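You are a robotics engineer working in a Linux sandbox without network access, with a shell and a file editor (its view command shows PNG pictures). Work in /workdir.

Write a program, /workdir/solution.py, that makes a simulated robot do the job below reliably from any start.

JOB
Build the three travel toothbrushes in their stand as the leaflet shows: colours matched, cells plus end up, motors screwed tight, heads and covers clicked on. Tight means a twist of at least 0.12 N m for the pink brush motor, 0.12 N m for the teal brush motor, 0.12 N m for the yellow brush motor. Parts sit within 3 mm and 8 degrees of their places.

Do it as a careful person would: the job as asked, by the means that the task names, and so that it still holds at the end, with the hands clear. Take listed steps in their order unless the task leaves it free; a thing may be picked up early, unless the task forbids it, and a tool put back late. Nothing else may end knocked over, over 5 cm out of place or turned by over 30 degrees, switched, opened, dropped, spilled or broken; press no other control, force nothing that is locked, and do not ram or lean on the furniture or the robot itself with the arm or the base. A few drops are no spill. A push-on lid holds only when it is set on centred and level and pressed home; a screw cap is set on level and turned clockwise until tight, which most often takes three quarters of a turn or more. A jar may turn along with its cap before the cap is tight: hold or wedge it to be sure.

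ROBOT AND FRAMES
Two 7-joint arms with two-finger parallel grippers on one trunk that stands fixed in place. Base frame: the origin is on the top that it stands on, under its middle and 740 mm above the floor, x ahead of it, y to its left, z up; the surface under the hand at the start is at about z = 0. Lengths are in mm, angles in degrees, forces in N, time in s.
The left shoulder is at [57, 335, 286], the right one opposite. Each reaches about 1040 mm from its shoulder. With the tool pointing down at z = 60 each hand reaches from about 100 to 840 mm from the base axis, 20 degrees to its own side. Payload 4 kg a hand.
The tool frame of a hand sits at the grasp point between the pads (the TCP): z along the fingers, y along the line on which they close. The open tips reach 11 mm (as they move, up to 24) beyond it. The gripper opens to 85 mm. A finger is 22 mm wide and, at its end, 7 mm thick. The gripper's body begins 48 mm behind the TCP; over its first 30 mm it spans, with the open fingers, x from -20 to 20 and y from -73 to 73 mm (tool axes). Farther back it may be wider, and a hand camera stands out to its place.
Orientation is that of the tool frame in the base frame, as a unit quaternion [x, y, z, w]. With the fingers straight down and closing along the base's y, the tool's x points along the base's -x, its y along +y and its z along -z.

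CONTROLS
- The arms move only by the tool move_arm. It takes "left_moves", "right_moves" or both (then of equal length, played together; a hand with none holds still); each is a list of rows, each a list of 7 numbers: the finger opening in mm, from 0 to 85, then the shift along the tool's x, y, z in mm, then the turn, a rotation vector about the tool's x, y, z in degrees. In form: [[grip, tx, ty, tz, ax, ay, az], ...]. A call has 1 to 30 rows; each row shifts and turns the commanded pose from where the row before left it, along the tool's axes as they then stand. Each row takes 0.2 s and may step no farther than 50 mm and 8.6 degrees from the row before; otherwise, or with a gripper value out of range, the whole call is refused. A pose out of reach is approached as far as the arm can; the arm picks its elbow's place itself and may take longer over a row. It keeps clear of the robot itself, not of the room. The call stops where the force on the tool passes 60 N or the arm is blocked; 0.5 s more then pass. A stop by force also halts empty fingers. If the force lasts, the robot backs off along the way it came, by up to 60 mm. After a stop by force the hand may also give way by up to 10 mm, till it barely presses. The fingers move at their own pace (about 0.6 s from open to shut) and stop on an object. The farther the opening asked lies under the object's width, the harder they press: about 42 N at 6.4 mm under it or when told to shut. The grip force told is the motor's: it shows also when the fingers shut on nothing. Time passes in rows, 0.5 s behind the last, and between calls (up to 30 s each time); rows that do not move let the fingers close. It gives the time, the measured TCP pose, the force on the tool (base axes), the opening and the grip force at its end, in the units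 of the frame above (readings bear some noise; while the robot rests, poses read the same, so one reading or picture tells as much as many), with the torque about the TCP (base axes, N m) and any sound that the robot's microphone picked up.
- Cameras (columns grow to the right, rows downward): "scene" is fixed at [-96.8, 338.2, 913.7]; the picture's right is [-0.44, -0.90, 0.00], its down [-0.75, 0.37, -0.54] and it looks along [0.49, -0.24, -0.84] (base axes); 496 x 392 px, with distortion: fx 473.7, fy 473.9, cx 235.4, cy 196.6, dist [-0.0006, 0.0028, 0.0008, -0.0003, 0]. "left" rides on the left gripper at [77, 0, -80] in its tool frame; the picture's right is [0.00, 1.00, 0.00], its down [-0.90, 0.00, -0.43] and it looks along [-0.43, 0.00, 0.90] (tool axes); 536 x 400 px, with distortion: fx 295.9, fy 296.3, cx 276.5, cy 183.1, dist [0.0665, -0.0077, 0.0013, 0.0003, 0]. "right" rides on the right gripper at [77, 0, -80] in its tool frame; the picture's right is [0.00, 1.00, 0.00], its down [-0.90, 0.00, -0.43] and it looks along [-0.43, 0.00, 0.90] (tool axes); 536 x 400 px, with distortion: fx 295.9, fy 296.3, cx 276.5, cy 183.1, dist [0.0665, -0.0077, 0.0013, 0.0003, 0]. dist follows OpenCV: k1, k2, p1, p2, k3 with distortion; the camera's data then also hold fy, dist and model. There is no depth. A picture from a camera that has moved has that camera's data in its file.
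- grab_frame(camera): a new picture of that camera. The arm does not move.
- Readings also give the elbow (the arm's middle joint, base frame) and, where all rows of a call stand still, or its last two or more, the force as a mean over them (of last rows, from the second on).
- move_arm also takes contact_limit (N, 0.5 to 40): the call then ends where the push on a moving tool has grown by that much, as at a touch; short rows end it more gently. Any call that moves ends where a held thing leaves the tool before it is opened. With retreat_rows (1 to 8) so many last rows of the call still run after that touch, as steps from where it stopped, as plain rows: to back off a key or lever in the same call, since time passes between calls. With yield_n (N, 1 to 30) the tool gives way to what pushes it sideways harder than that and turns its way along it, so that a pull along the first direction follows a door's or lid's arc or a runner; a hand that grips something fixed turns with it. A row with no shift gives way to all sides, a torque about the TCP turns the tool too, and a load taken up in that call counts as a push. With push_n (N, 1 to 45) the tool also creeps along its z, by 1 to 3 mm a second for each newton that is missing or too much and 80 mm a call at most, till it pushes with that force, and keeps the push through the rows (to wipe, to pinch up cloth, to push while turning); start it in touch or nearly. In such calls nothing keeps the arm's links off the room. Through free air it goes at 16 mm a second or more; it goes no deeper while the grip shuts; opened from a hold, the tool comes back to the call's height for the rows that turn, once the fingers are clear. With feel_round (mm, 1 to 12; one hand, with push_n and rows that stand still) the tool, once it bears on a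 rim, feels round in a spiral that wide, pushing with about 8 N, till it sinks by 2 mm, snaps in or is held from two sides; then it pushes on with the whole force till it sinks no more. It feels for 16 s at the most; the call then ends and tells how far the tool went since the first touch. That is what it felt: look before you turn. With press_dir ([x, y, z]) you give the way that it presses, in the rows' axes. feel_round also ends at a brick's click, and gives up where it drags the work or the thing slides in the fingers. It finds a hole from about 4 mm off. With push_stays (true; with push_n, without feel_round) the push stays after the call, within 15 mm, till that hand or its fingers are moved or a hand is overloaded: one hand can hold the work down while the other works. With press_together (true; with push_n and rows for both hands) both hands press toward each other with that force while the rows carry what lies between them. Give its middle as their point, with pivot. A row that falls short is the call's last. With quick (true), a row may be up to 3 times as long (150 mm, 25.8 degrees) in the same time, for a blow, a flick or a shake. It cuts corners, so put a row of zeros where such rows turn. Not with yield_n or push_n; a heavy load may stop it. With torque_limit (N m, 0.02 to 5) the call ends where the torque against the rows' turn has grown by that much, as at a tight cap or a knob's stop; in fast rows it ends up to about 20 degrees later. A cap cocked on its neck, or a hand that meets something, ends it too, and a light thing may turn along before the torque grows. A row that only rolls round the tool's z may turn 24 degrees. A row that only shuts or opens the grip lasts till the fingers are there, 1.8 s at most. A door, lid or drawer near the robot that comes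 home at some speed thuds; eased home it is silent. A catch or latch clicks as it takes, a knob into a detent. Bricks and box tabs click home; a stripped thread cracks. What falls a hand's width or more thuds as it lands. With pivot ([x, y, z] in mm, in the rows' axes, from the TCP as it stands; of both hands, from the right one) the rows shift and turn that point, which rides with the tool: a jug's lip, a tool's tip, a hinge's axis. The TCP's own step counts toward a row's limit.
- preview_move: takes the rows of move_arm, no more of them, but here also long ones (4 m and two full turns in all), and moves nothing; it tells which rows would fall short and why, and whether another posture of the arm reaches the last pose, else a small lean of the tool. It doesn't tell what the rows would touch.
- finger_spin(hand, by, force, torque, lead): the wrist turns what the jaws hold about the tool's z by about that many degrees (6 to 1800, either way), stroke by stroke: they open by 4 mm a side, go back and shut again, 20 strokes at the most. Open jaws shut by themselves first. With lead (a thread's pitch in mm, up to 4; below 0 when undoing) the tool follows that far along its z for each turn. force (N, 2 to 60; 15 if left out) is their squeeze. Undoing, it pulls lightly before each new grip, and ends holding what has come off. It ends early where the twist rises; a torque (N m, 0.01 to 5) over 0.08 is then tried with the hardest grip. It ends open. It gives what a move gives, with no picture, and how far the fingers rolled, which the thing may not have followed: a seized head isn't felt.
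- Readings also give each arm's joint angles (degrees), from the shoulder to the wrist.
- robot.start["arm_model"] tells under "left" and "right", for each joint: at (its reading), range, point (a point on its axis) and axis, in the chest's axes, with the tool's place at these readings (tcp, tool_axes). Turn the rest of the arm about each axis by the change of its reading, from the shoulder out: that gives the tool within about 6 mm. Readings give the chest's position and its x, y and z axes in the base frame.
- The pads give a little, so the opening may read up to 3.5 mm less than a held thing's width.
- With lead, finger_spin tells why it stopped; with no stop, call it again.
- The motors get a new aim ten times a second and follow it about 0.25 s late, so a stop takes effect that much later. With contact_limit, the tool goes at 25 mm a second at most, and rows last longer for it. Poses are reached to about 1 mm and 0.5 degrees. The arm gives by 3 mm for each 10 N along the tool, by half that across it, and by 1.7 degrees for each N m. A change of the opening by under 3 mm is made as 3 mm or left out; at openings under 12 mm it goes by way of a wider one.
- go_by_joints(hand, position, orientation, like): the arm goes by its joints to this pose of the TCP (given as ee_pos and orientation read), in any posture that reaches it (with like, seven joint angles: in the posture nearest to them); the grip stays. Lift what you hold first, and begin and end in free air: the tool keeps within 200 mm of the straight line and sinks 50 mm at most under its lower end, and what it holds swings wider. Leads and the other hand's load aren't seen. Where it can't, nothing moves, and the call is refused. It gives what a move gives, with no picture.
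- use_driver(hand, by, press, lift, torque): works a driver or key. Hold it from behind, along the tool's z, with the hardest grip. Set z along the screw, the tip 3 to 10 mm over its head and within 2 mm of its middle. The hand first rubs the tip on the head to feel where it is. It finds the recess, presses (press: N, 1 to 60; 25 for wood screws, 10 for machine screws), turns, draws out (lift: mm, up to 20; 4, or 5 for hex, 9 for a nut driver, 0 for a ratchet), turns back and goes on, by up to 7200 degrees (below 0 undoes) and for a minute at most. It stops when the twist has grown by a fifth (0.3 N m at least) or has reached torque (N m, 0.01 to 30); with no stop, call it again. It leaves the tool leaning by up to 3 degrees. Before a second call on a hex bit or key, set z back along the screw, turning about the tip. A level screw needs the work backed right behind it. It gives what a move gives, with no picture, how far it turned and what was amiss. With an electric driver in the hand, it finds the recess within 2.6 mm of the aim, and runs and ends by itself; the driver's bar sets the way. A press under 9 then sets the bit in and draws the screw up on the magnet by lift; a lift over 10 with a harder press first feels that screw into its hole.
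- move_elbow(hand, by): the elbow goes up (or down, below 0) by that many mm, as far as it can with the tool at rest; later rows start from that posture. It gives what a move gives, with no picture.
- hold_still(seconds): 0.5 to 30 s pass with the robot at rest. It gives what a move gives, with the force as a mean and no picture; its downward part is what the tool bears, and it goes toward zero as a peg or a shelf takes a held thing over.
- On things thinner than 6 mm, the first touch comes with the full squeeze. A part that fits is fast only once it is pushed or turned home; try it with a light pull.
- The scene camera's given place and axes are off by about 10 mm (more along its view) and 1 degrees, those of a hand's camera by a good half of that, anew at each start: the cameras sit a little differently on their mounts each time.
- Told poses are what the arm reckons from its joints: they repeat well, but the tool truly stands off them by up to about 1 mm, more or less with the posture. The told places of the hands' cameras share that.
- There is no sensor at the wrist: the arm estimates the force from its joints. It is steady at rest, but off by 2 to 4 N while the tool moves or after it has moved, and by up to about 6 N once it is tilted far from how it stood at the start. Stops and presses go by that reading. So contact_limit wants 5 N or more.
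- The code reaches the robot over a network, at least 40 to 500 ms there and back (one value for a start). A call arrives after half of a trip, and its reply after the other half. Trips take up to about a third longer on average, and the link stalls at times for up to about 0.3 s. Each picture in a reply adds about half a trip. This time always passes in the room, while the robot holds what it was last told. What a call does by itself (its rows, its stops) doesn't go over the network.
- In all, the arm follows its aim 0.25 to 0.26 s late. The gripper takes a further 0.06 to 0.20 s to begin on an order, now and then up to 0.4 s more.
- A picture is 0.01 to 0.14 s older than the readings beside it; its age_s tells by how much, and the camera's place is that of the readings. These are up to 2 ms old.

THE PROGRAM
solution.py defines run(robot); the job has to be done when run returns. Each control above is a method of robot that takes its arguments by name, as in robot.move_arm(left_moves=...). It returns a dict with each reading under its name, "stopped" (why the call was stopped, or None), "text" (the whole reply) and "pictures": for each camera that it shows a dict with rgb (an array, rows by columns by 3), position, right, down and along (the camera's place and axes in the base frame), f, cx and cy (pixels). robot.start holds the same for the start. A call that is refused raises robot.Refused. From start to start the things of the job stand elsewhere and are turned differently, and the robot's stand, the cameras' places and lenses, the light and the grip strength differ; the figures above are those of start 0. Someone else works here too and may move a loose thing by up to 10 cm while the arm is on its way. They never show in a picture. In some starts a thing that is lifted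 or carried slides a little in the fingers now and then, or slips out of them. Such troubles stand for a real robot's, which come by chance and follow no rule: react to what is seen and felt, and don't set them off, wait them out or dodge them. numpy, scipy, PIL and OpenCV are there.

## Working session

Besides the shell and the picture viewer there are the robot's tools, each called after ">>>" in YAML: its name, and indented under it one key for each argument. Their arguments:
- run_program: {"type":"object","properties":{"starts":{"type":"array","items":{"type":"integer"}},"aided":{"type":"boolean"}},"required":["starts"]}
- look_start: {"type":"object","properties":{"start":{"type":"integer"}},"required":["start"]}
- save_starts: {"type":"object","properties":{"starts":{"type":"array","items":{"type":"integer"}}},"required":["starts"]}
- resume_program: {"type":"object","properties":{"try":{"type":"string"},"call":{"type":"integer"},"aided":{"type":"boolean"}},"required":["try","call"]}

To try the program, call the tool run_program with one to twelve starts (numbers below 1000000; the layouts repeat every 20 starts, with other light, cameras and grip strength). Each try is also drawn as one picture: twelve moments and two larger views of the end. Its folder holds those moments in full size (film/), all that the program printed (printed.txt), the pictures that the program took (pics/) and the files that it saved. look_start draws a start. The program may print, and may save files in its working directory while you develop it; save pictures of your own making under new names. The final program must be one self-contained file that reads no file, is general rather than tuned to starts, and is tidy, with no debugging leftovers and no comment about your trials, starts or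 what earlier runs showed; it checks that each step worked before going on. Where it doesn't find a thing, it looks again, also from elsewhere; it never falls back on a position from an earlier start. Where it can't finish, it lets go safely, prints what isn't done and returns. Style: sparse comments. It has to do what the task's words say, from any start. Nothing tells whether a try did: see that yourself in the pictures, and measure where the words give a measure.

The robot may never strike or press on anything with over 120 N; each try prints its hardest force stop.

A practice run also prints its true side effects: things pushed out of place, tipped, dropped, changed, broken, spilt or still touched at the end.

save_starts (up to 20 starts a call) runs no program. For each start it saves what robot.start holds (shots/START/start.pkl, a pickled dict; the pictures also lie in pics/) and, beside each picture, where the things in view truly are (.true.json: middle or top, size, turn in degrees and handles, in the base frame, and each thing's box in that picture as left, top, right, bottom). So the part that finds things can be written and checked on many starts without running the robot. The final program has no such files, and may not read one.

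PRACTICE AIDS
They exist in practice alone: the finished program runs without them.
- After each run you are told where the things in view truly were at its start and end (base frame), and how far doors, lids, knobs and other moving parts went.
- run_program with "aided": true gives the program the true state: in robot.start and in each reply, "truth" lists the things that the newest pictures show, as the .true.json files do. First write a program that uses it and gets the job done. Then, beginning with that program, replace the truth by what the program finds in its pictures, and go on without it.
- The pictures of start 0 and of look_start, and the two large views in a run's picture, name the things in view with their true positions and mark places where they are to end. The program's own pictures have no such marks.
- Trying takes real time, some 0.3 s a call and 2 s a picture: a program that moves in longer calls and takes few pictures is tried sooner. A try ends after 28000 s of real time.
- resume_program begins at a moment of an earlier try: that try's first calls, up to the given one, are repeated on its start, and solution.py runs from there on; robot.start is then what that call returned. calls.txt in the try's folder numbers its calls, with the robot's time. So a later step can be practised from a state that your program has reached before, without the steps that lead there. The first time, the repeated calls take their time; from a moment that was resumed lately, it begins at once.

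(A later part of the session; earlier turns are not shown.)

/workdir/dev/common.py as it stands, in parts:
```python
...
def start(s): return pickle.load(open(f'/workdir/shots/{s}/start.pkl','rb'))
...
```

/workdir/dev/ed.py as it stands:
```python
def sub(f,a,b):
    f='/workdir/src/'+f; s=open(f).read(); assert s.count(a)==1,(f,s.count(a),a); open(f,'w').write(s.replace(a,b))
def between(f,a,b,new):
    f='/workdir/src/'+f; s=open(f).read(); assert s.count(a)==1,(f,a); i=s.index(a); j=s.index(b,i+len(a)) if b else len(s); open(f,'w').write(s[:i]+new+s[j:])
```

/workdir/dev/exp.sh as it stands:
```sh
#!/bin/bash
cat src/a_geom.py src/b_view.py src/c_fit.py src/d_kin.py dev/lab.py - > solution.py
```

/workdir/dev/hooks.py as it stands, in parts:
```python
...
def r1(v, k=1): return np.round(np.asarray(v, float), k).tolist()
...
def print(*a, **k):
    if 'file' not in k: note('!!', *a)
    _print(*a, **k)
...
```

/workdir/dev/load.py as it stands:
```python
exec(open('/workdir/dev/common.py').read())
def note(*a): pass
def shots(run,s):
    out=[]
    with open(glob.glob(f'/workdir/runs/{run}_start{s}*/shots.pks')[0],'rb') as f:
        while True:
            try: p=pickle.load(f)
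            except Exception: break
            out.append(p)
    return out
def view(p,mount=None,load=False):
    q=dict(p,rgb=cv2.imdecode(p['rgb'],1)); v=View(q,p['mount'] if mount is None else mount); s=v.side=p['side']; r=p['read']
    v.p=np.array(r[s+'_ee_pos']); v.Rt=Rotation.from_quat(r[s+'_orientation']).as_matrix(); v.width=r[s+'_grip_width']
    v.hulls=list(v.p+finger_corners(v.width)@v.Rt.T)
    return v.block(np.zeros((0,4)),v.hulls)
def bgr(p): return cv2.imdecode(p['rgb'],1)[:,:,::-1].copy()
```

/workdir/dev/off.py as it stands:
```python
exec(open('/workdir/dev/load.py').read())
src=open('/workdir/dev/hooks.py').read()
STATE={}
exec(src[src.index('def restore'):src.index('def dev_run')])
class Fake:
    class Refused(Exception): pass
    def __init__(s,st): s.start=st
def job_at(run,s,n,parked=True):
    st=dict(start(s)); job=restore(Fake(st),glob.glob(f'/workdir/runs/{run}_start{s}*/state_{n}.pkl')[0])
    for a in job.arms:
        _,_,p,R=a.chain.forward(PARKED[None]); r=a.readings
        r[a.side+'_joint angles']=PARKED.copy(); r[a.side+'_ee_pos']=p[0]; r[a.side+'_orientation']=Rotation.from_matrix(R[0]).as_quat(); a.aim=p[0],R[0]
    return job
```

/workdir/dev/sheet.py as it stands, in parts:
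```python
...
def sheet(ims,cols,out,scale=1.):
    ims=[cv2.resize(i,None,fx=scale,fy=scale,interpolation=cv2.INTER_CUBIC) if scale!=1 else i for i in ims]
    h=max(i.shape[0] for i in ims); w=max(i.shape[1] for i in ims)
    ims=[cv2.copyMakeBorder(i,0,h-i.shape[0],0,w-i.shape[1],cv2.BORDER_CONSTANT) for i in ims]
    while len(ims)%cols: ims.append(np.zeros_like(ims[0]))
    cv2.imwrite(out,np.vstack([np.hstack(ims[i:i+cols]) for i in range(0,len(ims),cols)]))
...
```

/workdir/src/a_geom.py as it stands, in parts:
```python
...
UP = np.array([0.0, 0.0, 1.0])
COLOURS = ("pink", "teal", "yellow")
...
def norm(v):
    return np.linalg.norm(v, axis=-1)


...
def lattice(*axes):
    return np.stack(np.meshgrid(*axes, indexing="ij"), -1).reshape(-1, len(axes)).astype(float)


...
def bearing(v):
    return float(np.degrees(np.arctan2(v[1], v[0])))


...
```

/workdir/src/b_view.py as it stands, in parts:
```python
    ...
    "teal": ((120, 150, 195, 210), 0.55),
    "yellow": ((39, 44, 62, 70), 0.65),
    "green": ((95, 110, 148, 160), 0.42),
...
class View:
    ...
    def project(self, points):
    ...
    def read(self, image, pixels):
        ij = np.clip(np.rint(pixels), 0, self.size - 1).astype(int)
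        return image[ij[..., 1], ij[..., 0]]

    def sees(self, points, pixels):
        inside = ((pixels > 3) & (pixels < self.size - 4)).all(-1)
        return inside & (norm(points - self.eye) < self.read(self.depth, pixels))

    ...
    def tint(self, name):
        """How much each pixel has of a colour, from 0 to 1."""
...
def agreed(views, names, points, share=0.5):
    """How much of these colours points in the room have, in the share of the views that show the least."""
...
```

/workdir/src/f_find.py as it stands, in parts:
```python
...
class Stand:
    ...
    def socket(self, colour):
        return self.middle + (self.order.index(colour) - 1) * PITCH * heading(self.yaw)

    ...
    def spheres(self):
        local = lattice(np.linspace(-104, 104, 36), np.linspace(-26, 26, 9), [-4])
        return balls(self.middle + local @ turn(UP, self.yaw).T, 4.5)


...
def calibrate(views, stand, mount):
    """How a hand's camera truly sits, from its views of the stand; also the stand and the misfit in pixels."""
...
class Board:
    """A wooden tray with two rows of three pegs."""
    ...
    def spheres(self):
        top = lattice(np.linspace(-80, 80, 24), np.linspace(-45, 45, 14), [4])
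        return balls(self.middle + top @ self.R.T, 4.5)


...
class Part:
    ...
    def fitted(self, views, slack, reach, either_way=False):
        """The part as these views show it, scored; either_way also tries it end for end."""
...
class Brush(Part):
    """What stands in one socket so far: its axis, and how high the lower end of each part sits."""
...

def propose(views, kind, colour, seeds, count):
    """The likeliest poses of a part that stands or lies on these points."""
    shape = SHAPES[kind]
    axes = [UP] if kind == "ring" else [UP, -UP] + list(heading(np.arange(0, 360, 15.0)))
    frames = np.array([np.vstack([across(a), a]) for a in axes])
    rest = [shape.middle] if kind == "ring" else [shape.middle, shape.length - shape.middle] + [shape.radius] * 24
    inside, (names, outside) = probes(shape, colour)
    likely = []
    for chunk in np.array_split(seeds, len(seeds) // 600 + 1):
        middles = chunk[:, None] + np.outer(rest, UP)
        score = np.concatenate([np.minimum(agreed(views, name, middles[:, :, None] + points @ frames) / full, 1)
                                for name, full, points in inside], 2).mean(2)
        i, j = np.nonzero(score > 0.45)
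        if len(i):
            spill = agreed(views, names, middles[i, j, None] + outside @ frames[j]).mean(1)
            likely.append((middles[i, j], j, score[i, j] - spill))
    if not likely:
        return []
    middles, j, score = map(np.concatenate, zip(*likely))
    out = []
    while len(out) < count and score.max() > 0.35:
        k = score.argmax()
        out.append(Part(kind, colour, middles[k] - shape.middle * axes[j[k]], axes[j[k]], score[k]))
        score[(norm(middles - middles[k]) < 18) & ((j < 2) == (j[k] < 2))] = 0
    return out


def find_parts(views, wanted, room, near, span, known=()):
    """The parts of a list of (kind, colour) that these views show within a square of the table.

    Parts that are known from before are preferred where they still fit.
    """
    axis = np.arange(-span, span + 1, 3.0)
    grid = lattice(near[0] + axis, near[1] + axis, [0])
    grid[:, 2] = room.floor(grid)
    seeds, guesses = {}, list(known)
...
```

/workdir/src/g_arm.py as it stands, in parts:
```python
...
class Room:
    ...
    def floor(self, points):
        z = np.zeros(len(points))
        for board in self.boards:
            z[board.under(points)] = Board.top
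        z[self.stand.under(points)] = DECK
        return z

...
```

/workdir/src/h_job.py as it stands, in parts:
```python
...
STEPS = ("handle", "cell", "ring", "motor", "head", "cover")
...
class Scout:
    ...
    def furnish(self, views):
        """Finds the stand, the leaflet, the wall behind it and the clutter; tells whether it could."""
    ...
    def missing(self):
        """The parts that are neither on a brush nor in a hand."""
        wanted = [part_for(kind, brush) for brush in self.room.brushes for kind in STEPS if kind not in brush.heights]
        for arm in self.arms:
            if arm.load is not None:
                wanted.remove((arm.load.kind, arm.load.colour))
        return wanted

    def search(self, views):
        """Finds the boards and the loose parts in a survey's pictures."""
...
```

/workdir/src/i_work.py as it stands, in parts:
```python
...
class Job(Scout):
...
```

View /workdir/view/a.png

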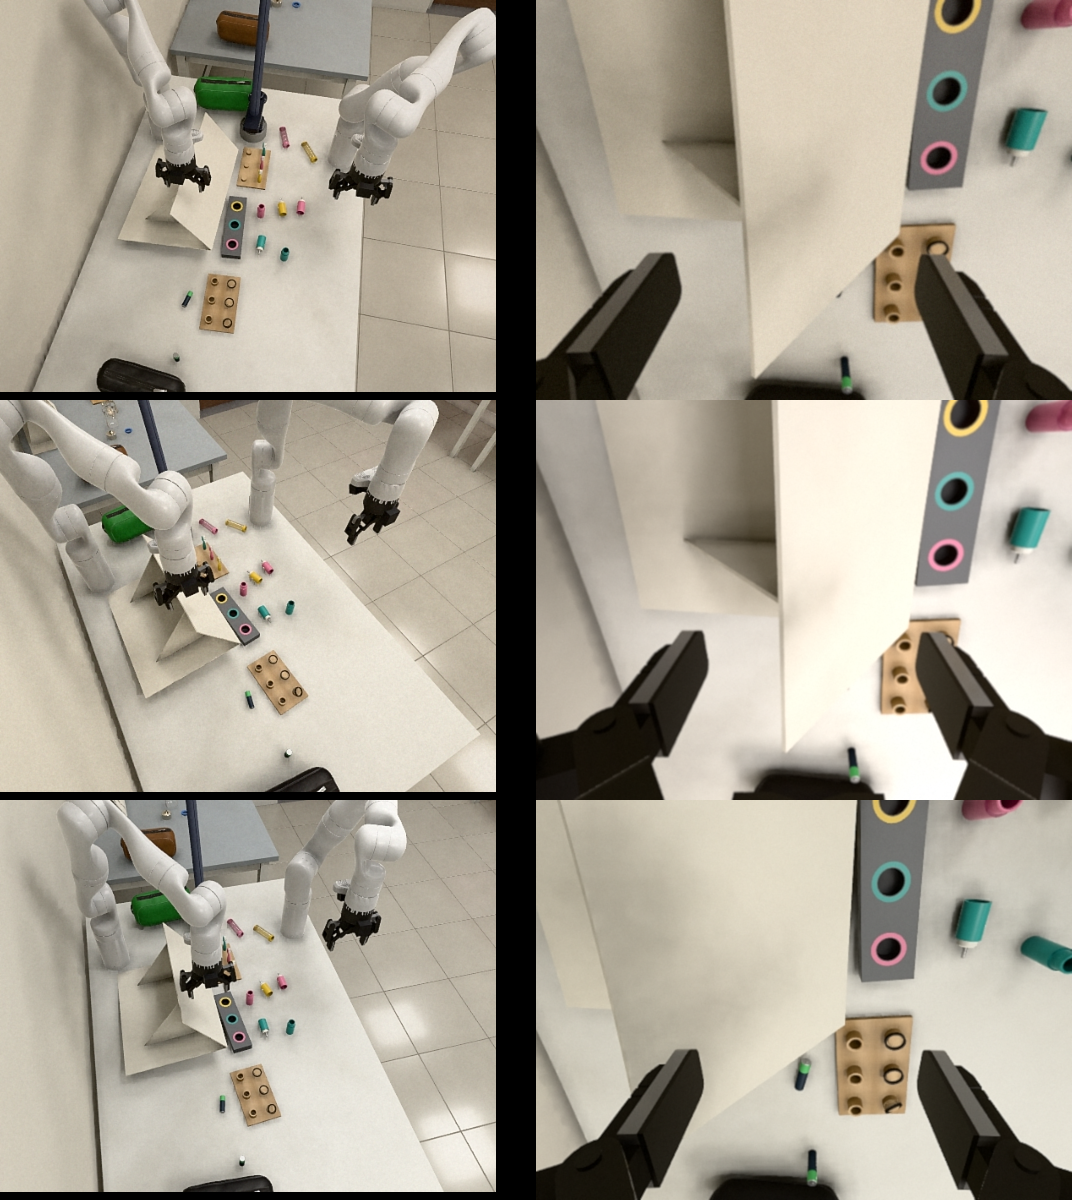

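```bash
cd /workdir && cat > dev/replay.py <<'E'
exec(open('/workdir/dev/off.py').read())
def surveyed(run,s):
    P=[p for p in shots(run,s) if p['step'] is None]
    job=Job(Fake(dict(start(s%20)))); V=[]
    for p in P:
        v=view(p,np.zeros(6)); v.arm=[a for a in job.arms if a.side==p['side']][0]
        job.arms[0].readings.update(p['read']); v.robot=np.vstack([v.arm.column]+[a.spheres() for a in job.arms if a is not v.arm]); v.stack=p['stack']; V.append(v)
    S=[v for v in V if v.stack[0]=='survey']; job.furnish(S)
    room=job.room
    for arm in job.arms: arm.mount,room.stand,e=calibrate([v for v in V if v.arm is arm],room.stand,arm.mount)
    room.brushes = [Brush(room.stand.order[k], room.stand.socket(room.stand.order[k])) for k in (1, 0, 2)]
    T=list({(t['name'],tuple(t['centre'])):t for p in P for t in (p['truth'] or [])}.values())
    return job,V,T
def err(p,T):
    return round(min((norm(p.base+p.axis*p.shape.length/2-t['centre']) for t in T if p.kind in t['name'] and (p.colour or '') in t['name']),default=-1))
E
cat > /tmp/t11.py <<'E'
exec(open('/workdir/dev/replay.py').read())
for s in (9,15):
    job,V,T=surveyed('024',s); job.search(V); room=job.room
    print(s,[(r1(b.middle),r1(bearing(b.R[:,0]))) for b in room.boards])
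    got={p.name for p in room.loose}
    ims=[]
    for t in T:
        if any(t['name']==f'{c} brush {k}' and f'{c} {k}' not in got for c in COLOURS for k in STEPS):
            print(t['name'],t['centre'],t['yaw'],t['tilt'])
            c=np.array(t['centre'])
            print([(p.name,r1(p.middle,0),r1(p.axis),round(p.match,2),round(p.like,2)) for p in room.candidates if norm(p.middle-c)<60])
            for v in sorted(V,key=lambda v:norm(v.eye-c)):
                u=v.project(c)
                if v.sees(c,u):
                    im=cv2.getRectSubPix(v.rgb[:,:,::-1].copy(),(90,90),tuple(map(float,u))); m=cv2.getRectSubPix(np.uint8(255*np.float32(v.tint(t['name'].split()[0]))),(90,90),tuple(map(float,u)))
                    ims.append(np.vstack([im,cv2.cvtColor(m,cv2.COLOR_GRAY2BGR)]))
            ims=ims[:8*((len(ims)+7)//8)][:8 if s==9 else 99]
    print(len(ims))
    if ims: sheet(ims[:16],8,f'/workdir/view/s{s}.png',1.6)
E
python3 /tmp/t11.py; python3 -c "
import cv2,numpy as np
a=[cv2.imread(f'/workdir/view/s{s}.png') for s in (9,15)]; cv2.imwrite('/workdir/view/a.png',np.vstack([x for x in a if x is not None]))"
```

```text
9 [([169.4, -48.2, 0.0], 170.1), ([644.0, -47.0, 0.0], 1.9)]
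0
15 [([286.0, -126.0, 0.0], 90.0), ([442.7, 388.6, 0.0], 82.4)]
teal brush head [253.0, -185.0, 42.0] -92.0 0
[('pink cover', [262.0, -128.0, 52.0], [0.0, -0.0, 1.0], 0.14, 0.16)]
10[ WARN:0@0.008] global loadsave.cpp:275 findDecoder imread_('/workdir/view/s9.png'): can't open/read file: check file path/integrity
```

View /workdir/view/a.png

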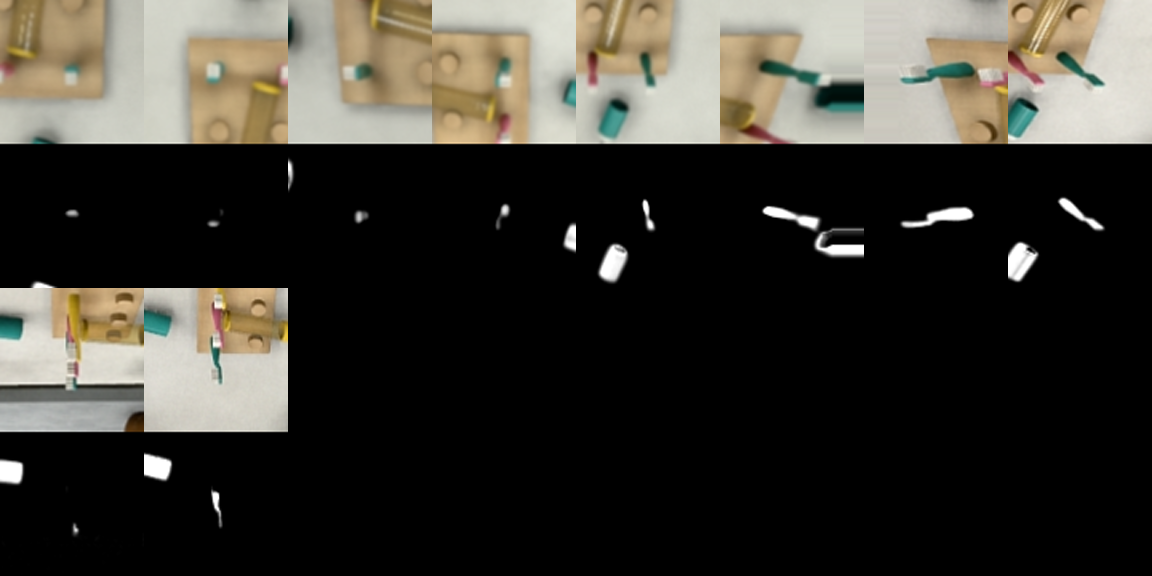

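```bash
cd /workdir && cat > /tmp/t12.py <<'E'
exec(open('/workdir/dev/replay.py').read())
ims=[]
for s,c in ((9,(201,-70,21)),(15,(290,-150,21))):
    job,V,T=surveyed('024',s); job.search(V); c=np.array(c,float)
    n=0
    for v in sorted(V,key=lambda v:norm(v.eye-c)):
        u=v.project(c)
        if v.sees(c,u) and (abs(u-v.size/2)<v.size/2-30).all() and n<4:
            n+=1
            cut=lambda a: cv2.getRectSubPix(np.ascontiguousarray(a),(110,110),tuple(map(float,u)))
            g=lambda a: cv2.cvtColor(cut(np.uint8(255*np.clip(np.float32(a),0,1))),cv2.COLOR_GRAY2BGR)
            h,sa,va=v.hsv
            col=lambda a: cv2.applyColorMap(cut(np.uint8(255*np.clip(a,0,1))),cv2.COLORMAP_JET)
            ims.append(np.vstack([cut(v.rgb[:,:,::-1]),g(v.tint('yellow')),col((h-25)/25),col((sa-.2)/.7)]))
sheet(ims,8,'/workdir/view/a.png',1.5)
E
python3 /tmp/t12.py
```

```text
(no output)
```

View /workdir/view/a.png

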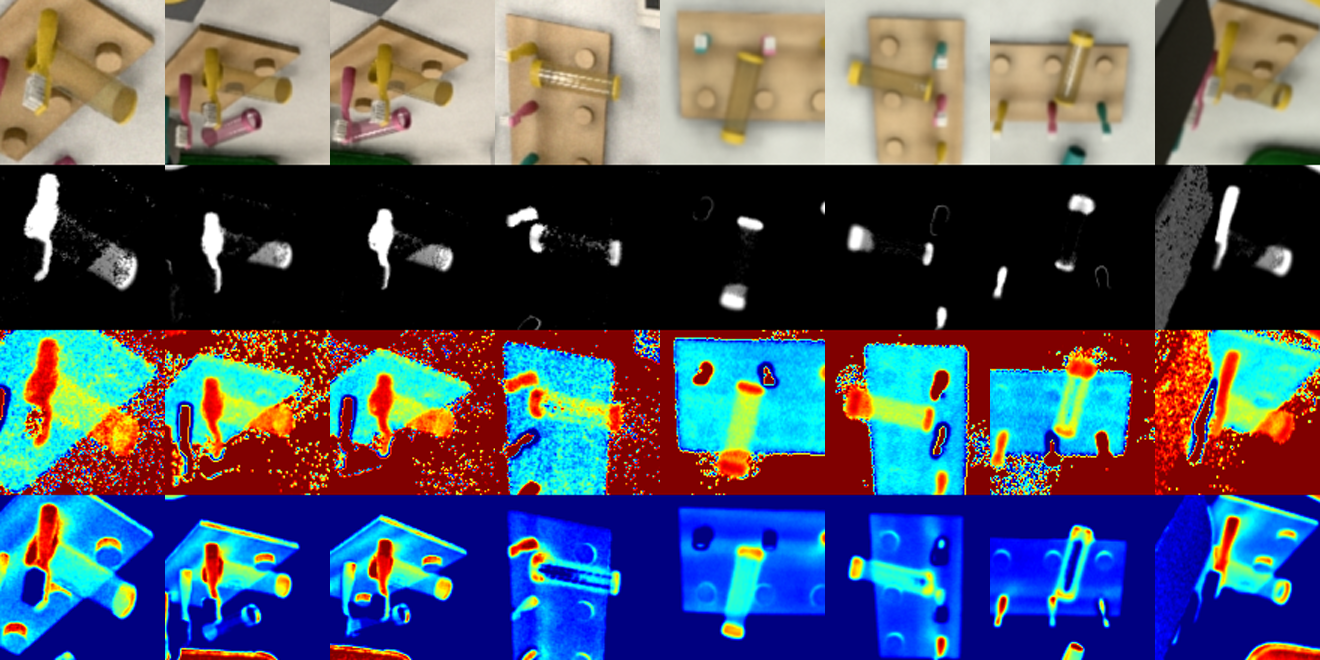

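```bash
cd /workdir && cat > /tmp/t13.py <<'E'
exec(open('/workdir/dev/replay.py').read())
for run,ss in (('023',(0,1,2,4,5,6,8)),('024',(3,9,10,11,12,13,14,15))):
  for s in ss:
    f=sorted(glob.glob(f'/workdir/runs/{run}_start{s}/state_*.pkl'),key=lambda f:int(f.split('_')[-1][:-4]))[0]
    B=[Board(*b) for b in pickle.load(open(f,'rb'))['boards']]
    pts=np.vstack([b.middle+lattice(np.linspace(-75,75,31),np.linspace(-40,40,17),[8])@b.R.T for b in B])
    H=[];E=[]
    for p in shots(run,s)[::3]:
        v=view(p); u=v.project(pts); ok=v.sees(pts,u)&((pts-v.eye)@v.R[:,2]>50)
        if ok.sum()>200:
            h=v.read(v.hsv[0],u[ok]); sa=v.read(v.hsv[1],u[ok]); g=(h>20)&(h<50)&(sa>.2)
            if g.sum()>150:
                H.append(np.percentile(h[g],(50,85)).tolist()+[np.median(sa[g])])
                hh,ss_,vv=v.hsv; w=(hh>26)&(hh<41)&(ss_>.25)&(ss_<.55)&(vv>.5); E.append(np.median(hh[w])-H[-1][0])
    H=np.array(H); print(s,len(H),'median',r1(np.percentile(H[:,0],(0,10,50,90,100))),'85%',r1(np.percentile(H[:,1],(50,90,100))),'sat',r1(np.percentile(H[:,2],(0,50,100)),2),'est',r1(np.percentile(E,(0,50,100))))
E
python3 /tmp/t13.py
```

```text
0 47 median [32.2, 32.9, 33.9, 34.5, 35.0] 85% [35.2, 36.5, 44.4] sat [0.32, 0.41, 0.49] est [-0.4, -0.3, 0.1]
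1 42 median [33.0, 33.2, 33.6, 34.6, 35.4] 85% [35.6, 36.4, 41.9] sat [0.32, 0.37, 0.5] est [-0.7, -0.2, 0.0]
2 44 median [33.1, 33.4, 34.5, 35.1, 36.0] 85% [36.3, 37.5, 39.4] sat [0.31, 0.36, 0.47] est [-1.6, -0.3, 0.2]
4 58 median [32.5, 33.2, 34.6, 35.2, 35.5] 85% [36.1, 37.5, 44.9] sat [0.33, 0.38, 0.53] est [-1.4, -0.1, 0.2]
5 38 median [32.5, 32.7, 34.0, 34.5, 49.1] 85% [36.0, 40.1, 49.7] sat [0.3, 0.35, 0.82] est [-15.6, -0.3, 0.0]Traceback (most recent call last):
  File "/tmp/t13.py", line 4, in <module>
    f=sorted(glob.glob(f'/workdir/runs/{run}_start{s}/state_*.pkl'),key=lambda f:int(f.split('_')[-1][:-4]))[0]
      ~~~~~~~~~~~~~~~~~~~~~~~~~~~~~~~~~~~~~~~~~~~~~~~~~~~~~~~~~~~~~~~~~~~~~~~~~~~~~~~~~~~~~~~~~~~~~~~~~~~~~~^^^
IndexError: list index out of range
```

```bash
cd /workdir && cp -r src /tmp/src_024 && python3 - <<'E'
exec(open('dev/ed.py').read())
sub('b_view.py','"yellow": ((39, 44, 62, 70), 0.65)','"yellow": ((36, 42, 62, 70), 0.65)')
sub('f_find.py','def propose(views, kind, colour, seeds, count):','def propose(views, kind, colour, seeds, count, share):')
sub('f_find.py','''np.minimum(agreed(views, name, middles[:, :, None] + points @ frames) / full, 1)
                                for name, full, points in inside], 2).mean(2)''','''agreed(views, name, middles[:, :, None] + points @ frames, share) / full
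                                for name, full, points in inside], 2).clip(0, 1).mean(2)''')
between('f_find.py','def find_parts(',None,'''def seeds_for(views, kind, colour, grid, share):
    """The points of a square grid on the table at which a part of this look may rest."""
    if kind != "ring":
        return grid[agreed(views, colour or "dark green", grid + 6 * UP, share) > 0.2]
    ring = np.uint8(abs(norm(lattice(*[np.arange(-15, 16, 3)] * 2)) - 12) < 1.6).reshape(11, 11)
    seeds = []
    for level, allowed in ((grid, True), (grid + 9 * UP, grid[:, 2] == Board.top)):
        dark = agreed(views, "dark", level + 2 * UP, share).reshape(round(len(grid) ** 0.5), -1)
        seeds.append(level[(cv2.filter2D(dark, -1, ring / ring.sum()).ravel() > 0.15) & allowed])
    return np.vstack(seeds)


def find_parts(views, wanted, room, near, span, known=()):
    """The parts of a list of (kind, colour) that these views show within a square of the table.

    Parts that are known from before are preferred where they still fit. What isn't found at first
    is sought again as something that is hidden in many of the views.
    """
    axis = np.arange(-span, span + 1, 3.0)
    grid = lattice(near[0] + axis, near[1] + axis, [0])
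    grid[:, 2] = room.floor(grid)
    guesses, candidates, left = list(known), [], list(wanted)
    for share in (0.5, 1.0):
        seeds = {}
        for kind, colour in sorted(set(left), key=str):
            if (colour or kind) not in seeds:
                seeds[colour or kind] = seeds_for(views, kind, colour, grid, share)
            guesses += propose(views, kind, colour, seeds[colour or kind], 3 + 2 * wanted.count((kind, colour)), share)
        for guess in guesses:
            close = sorted((v for v in views if v.sees(guess.middle, v.project(guess.middle))),
                           key=lambda v: norm(v.eye - guess.middle))[:6]
            if close and all(norm((guess.middle - brush.base)[:2]) > 24 for brush in room.brushes):
                reach = np.clip(1700 / norm(close[len(close) // 2].eye - guess.middle), 4, 9)
                part = guess.fitted(close, 4, reach, either_way=guess.kind != "ring")
                candidates.append((part.score + 0.1 * (guess in known), part))
        guesses, left, found = [], list(wanted), []
        for _, part in sorted(candidates, key=lambda entry: -entry[0]):
            if part.score > 0.4 and (part.kind, part.colour) in left and not any(map(part.overlaps, found)):
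                left.remove((part.kind, part.colour))
                found.append(part)
    room.candidates = [c[1] for c in candidates]  # dev
    return found
''')
sub('f_find.py','''    likely = []
    for chunk in np.array_split(seeds, len(seeds) // 600 + 1):
        middles''','''    likely = []
    for chunk in (seeds[k:k + 600] for k in range(0, len(seeds), 600)):
        middles''')
E
cat > /tmp/t14.py <<'E'
exec(open('/workdir/dev/replay.py').read())
import resource
for a in sys.argv[1:]:
    run,s=a.split(':'); s=int(s)
    job,V,T=surveyed(run,s); t=time.process_time(); job.search(V); room=job.room
    w=job.missing()
    for p in room.loose: w.remove((p.kind,p.colour))
    print(s,'missing',w,[(p.name,round(float(p.score),2),err(p,T),r1(p.middle,0)) for p in room.loose if p.score<.62 or not 0<=err(p,T)<=4],round(time.process_time()-t),resource.getrusage(0).ru_maxrss//1024,flush=True)
E
(python3 /tmp/t14.py 024:9 024:15 024:3 024:10 024:11 024:12 024:13 024:14 > /tmp/o1 2>&1 &  python3 /tmp/t14.py 023:0 023:1 023:2 023:4 023:5 023:6 023:8 > /tmp/o2 2>&1; wait); cat /tmp/o1 /tmp/o2
```

```text
9 missing [] [('yellow motor', 0.81, -1, [433.0, 125.0, 14.0]), ('yellow head', 0.67, -1, [230.0, -27.0, 29.0]), ('yellow cover', 0.55, -1, [205.0, -69.0, 21.0])] 17 359
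15 missing [] [('teal motor', 0.85, 23, [173.0, -151.0, 13.0]), ('yellow cover', 0.72, -1, [306.0, -151.0, 22.0]), ('teal head', 0.59, 2, [253.0, -185.0, 29.0])] 18 493
3 missing [] [('yellow cover', 0.86, -1, [282.0, 44.0, 13.0]), ('yellow motor', 0.85, -1, [449.0, 12.0, 13.0]), ('yellow head', 0.83, -1, [588.0, -27.0, 29.0])] 17 509
10 missing [] [('yellow cover', 0.79, -1, [132.0, -457.0, 14.0]), ('yellow head', 0.6, -1, [316.0, -248.0, 28.0]), ('yellow motor', 0.52, -1, [248.0, -214.0, 12.0])] 16 509
11 missing [] [('yellow cover', 0.8, -1, [194.0, -144.0, 12.0]), ('yellow motor', 0.73, -1, [227.0, 106.0, 11.0]), ('yellow head', 0.65, -1, [219.0, 17.0, 27.0])] 18 509
12 missing [] [('yellow motor', 0.89, -1, [221.0, 257.0, 13.0]), ('yellow cover', 0.77, -1, [487.0, 149.0, 13.0]), ('yellow head', 0.71, -1, [239.0, 8.0, 29.0]), ('teal head', 0.6, 1, [123.0, 4.0, 28.0])] 18 512
13 missing [] [('yellow motor', 0.96, -1, [496.0, 142.0, 13.0]), ('teal motor', 0.91, 23, [520.0, 54.0, 12.0]), ('yellow head', 0.79, -1, [611.0, 48.0, 28.0]), ('yellow cover', 0.77, -1, [375.0, -175.0, 13.0])] 17 513
14 missing [] [('yellow motor', 0.86, -1, [190.0, -108.0, 13.0]), ('yellow head', 0.82, -1, [278.0, 26.0, 27.0]), ('yellow cover', 0.81, -1, [433.0, -130.0, 12.0])] 18 528
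0 missing [] [('yellow motor', 0.9, -1, [152.0, -129.0, 13.0]), ('yellow cover', 0.8, -1, [54.0, -151.0, 13.0]), ('yellow head', 0.79, -1, [233.0, 37.0, 28.0]), ('teal cover', 0.61, 1, [406.0, -56.0, 12.0])] 17 354
1 missing [] [('yellow motor', 0.8, -1, [645.0, -86.0, 12.0]), ('yellow head', 0.77, -1, [582.0, -17.0, 27.0]), ('yellow cover', 0.73, -1, [351.0, -13.0, 14.0])] 16 490
2 missing [] [('yellow head', 0.85, -1, [209.0, 20.0, 28.0]), ('yellow motor', 0.83, -1, [403.0, 112.0, 14.0]), ('teal motor', 0.8, 23, [256.0, 299.0, 14.0]), ('yellow cover', 0.79, -1, [135.0, -124.0, 12.0])] 16 498
4 missing [] [('yellow motor', 0.9, -1, [231.0, 125.0, 12.0]), ('yellow head', 0.82, -1, [214.0, 29.0, 28.0]), ('yellow cover', 0.76, -1, [446.0, 162.0, 13.0])] 18 504
5 missing [] [('yellow cover', 0.83, -1, [479.0, -96.0, 13.0])] 17 510
6 missing [] [('yellow motor', 0.93, -1, [197.0, -153.0, 13.0]), ('yellow head', 0.78, -1, [218.0, 16.0, 28.0]), ('yellow cover', 0.77, -1, [74.0, 144.0, 14.0])] 17 517
8 missing [] [('yellow motor', 0.91, -1, [545.0, -10.0, 13.0]), ('yellow head', 0.76, -1, [217.0, -26.0, 29.0]), ('yellow cover', 0.58, -1, [280.0, 33.0, 15.0])] 19 519
```

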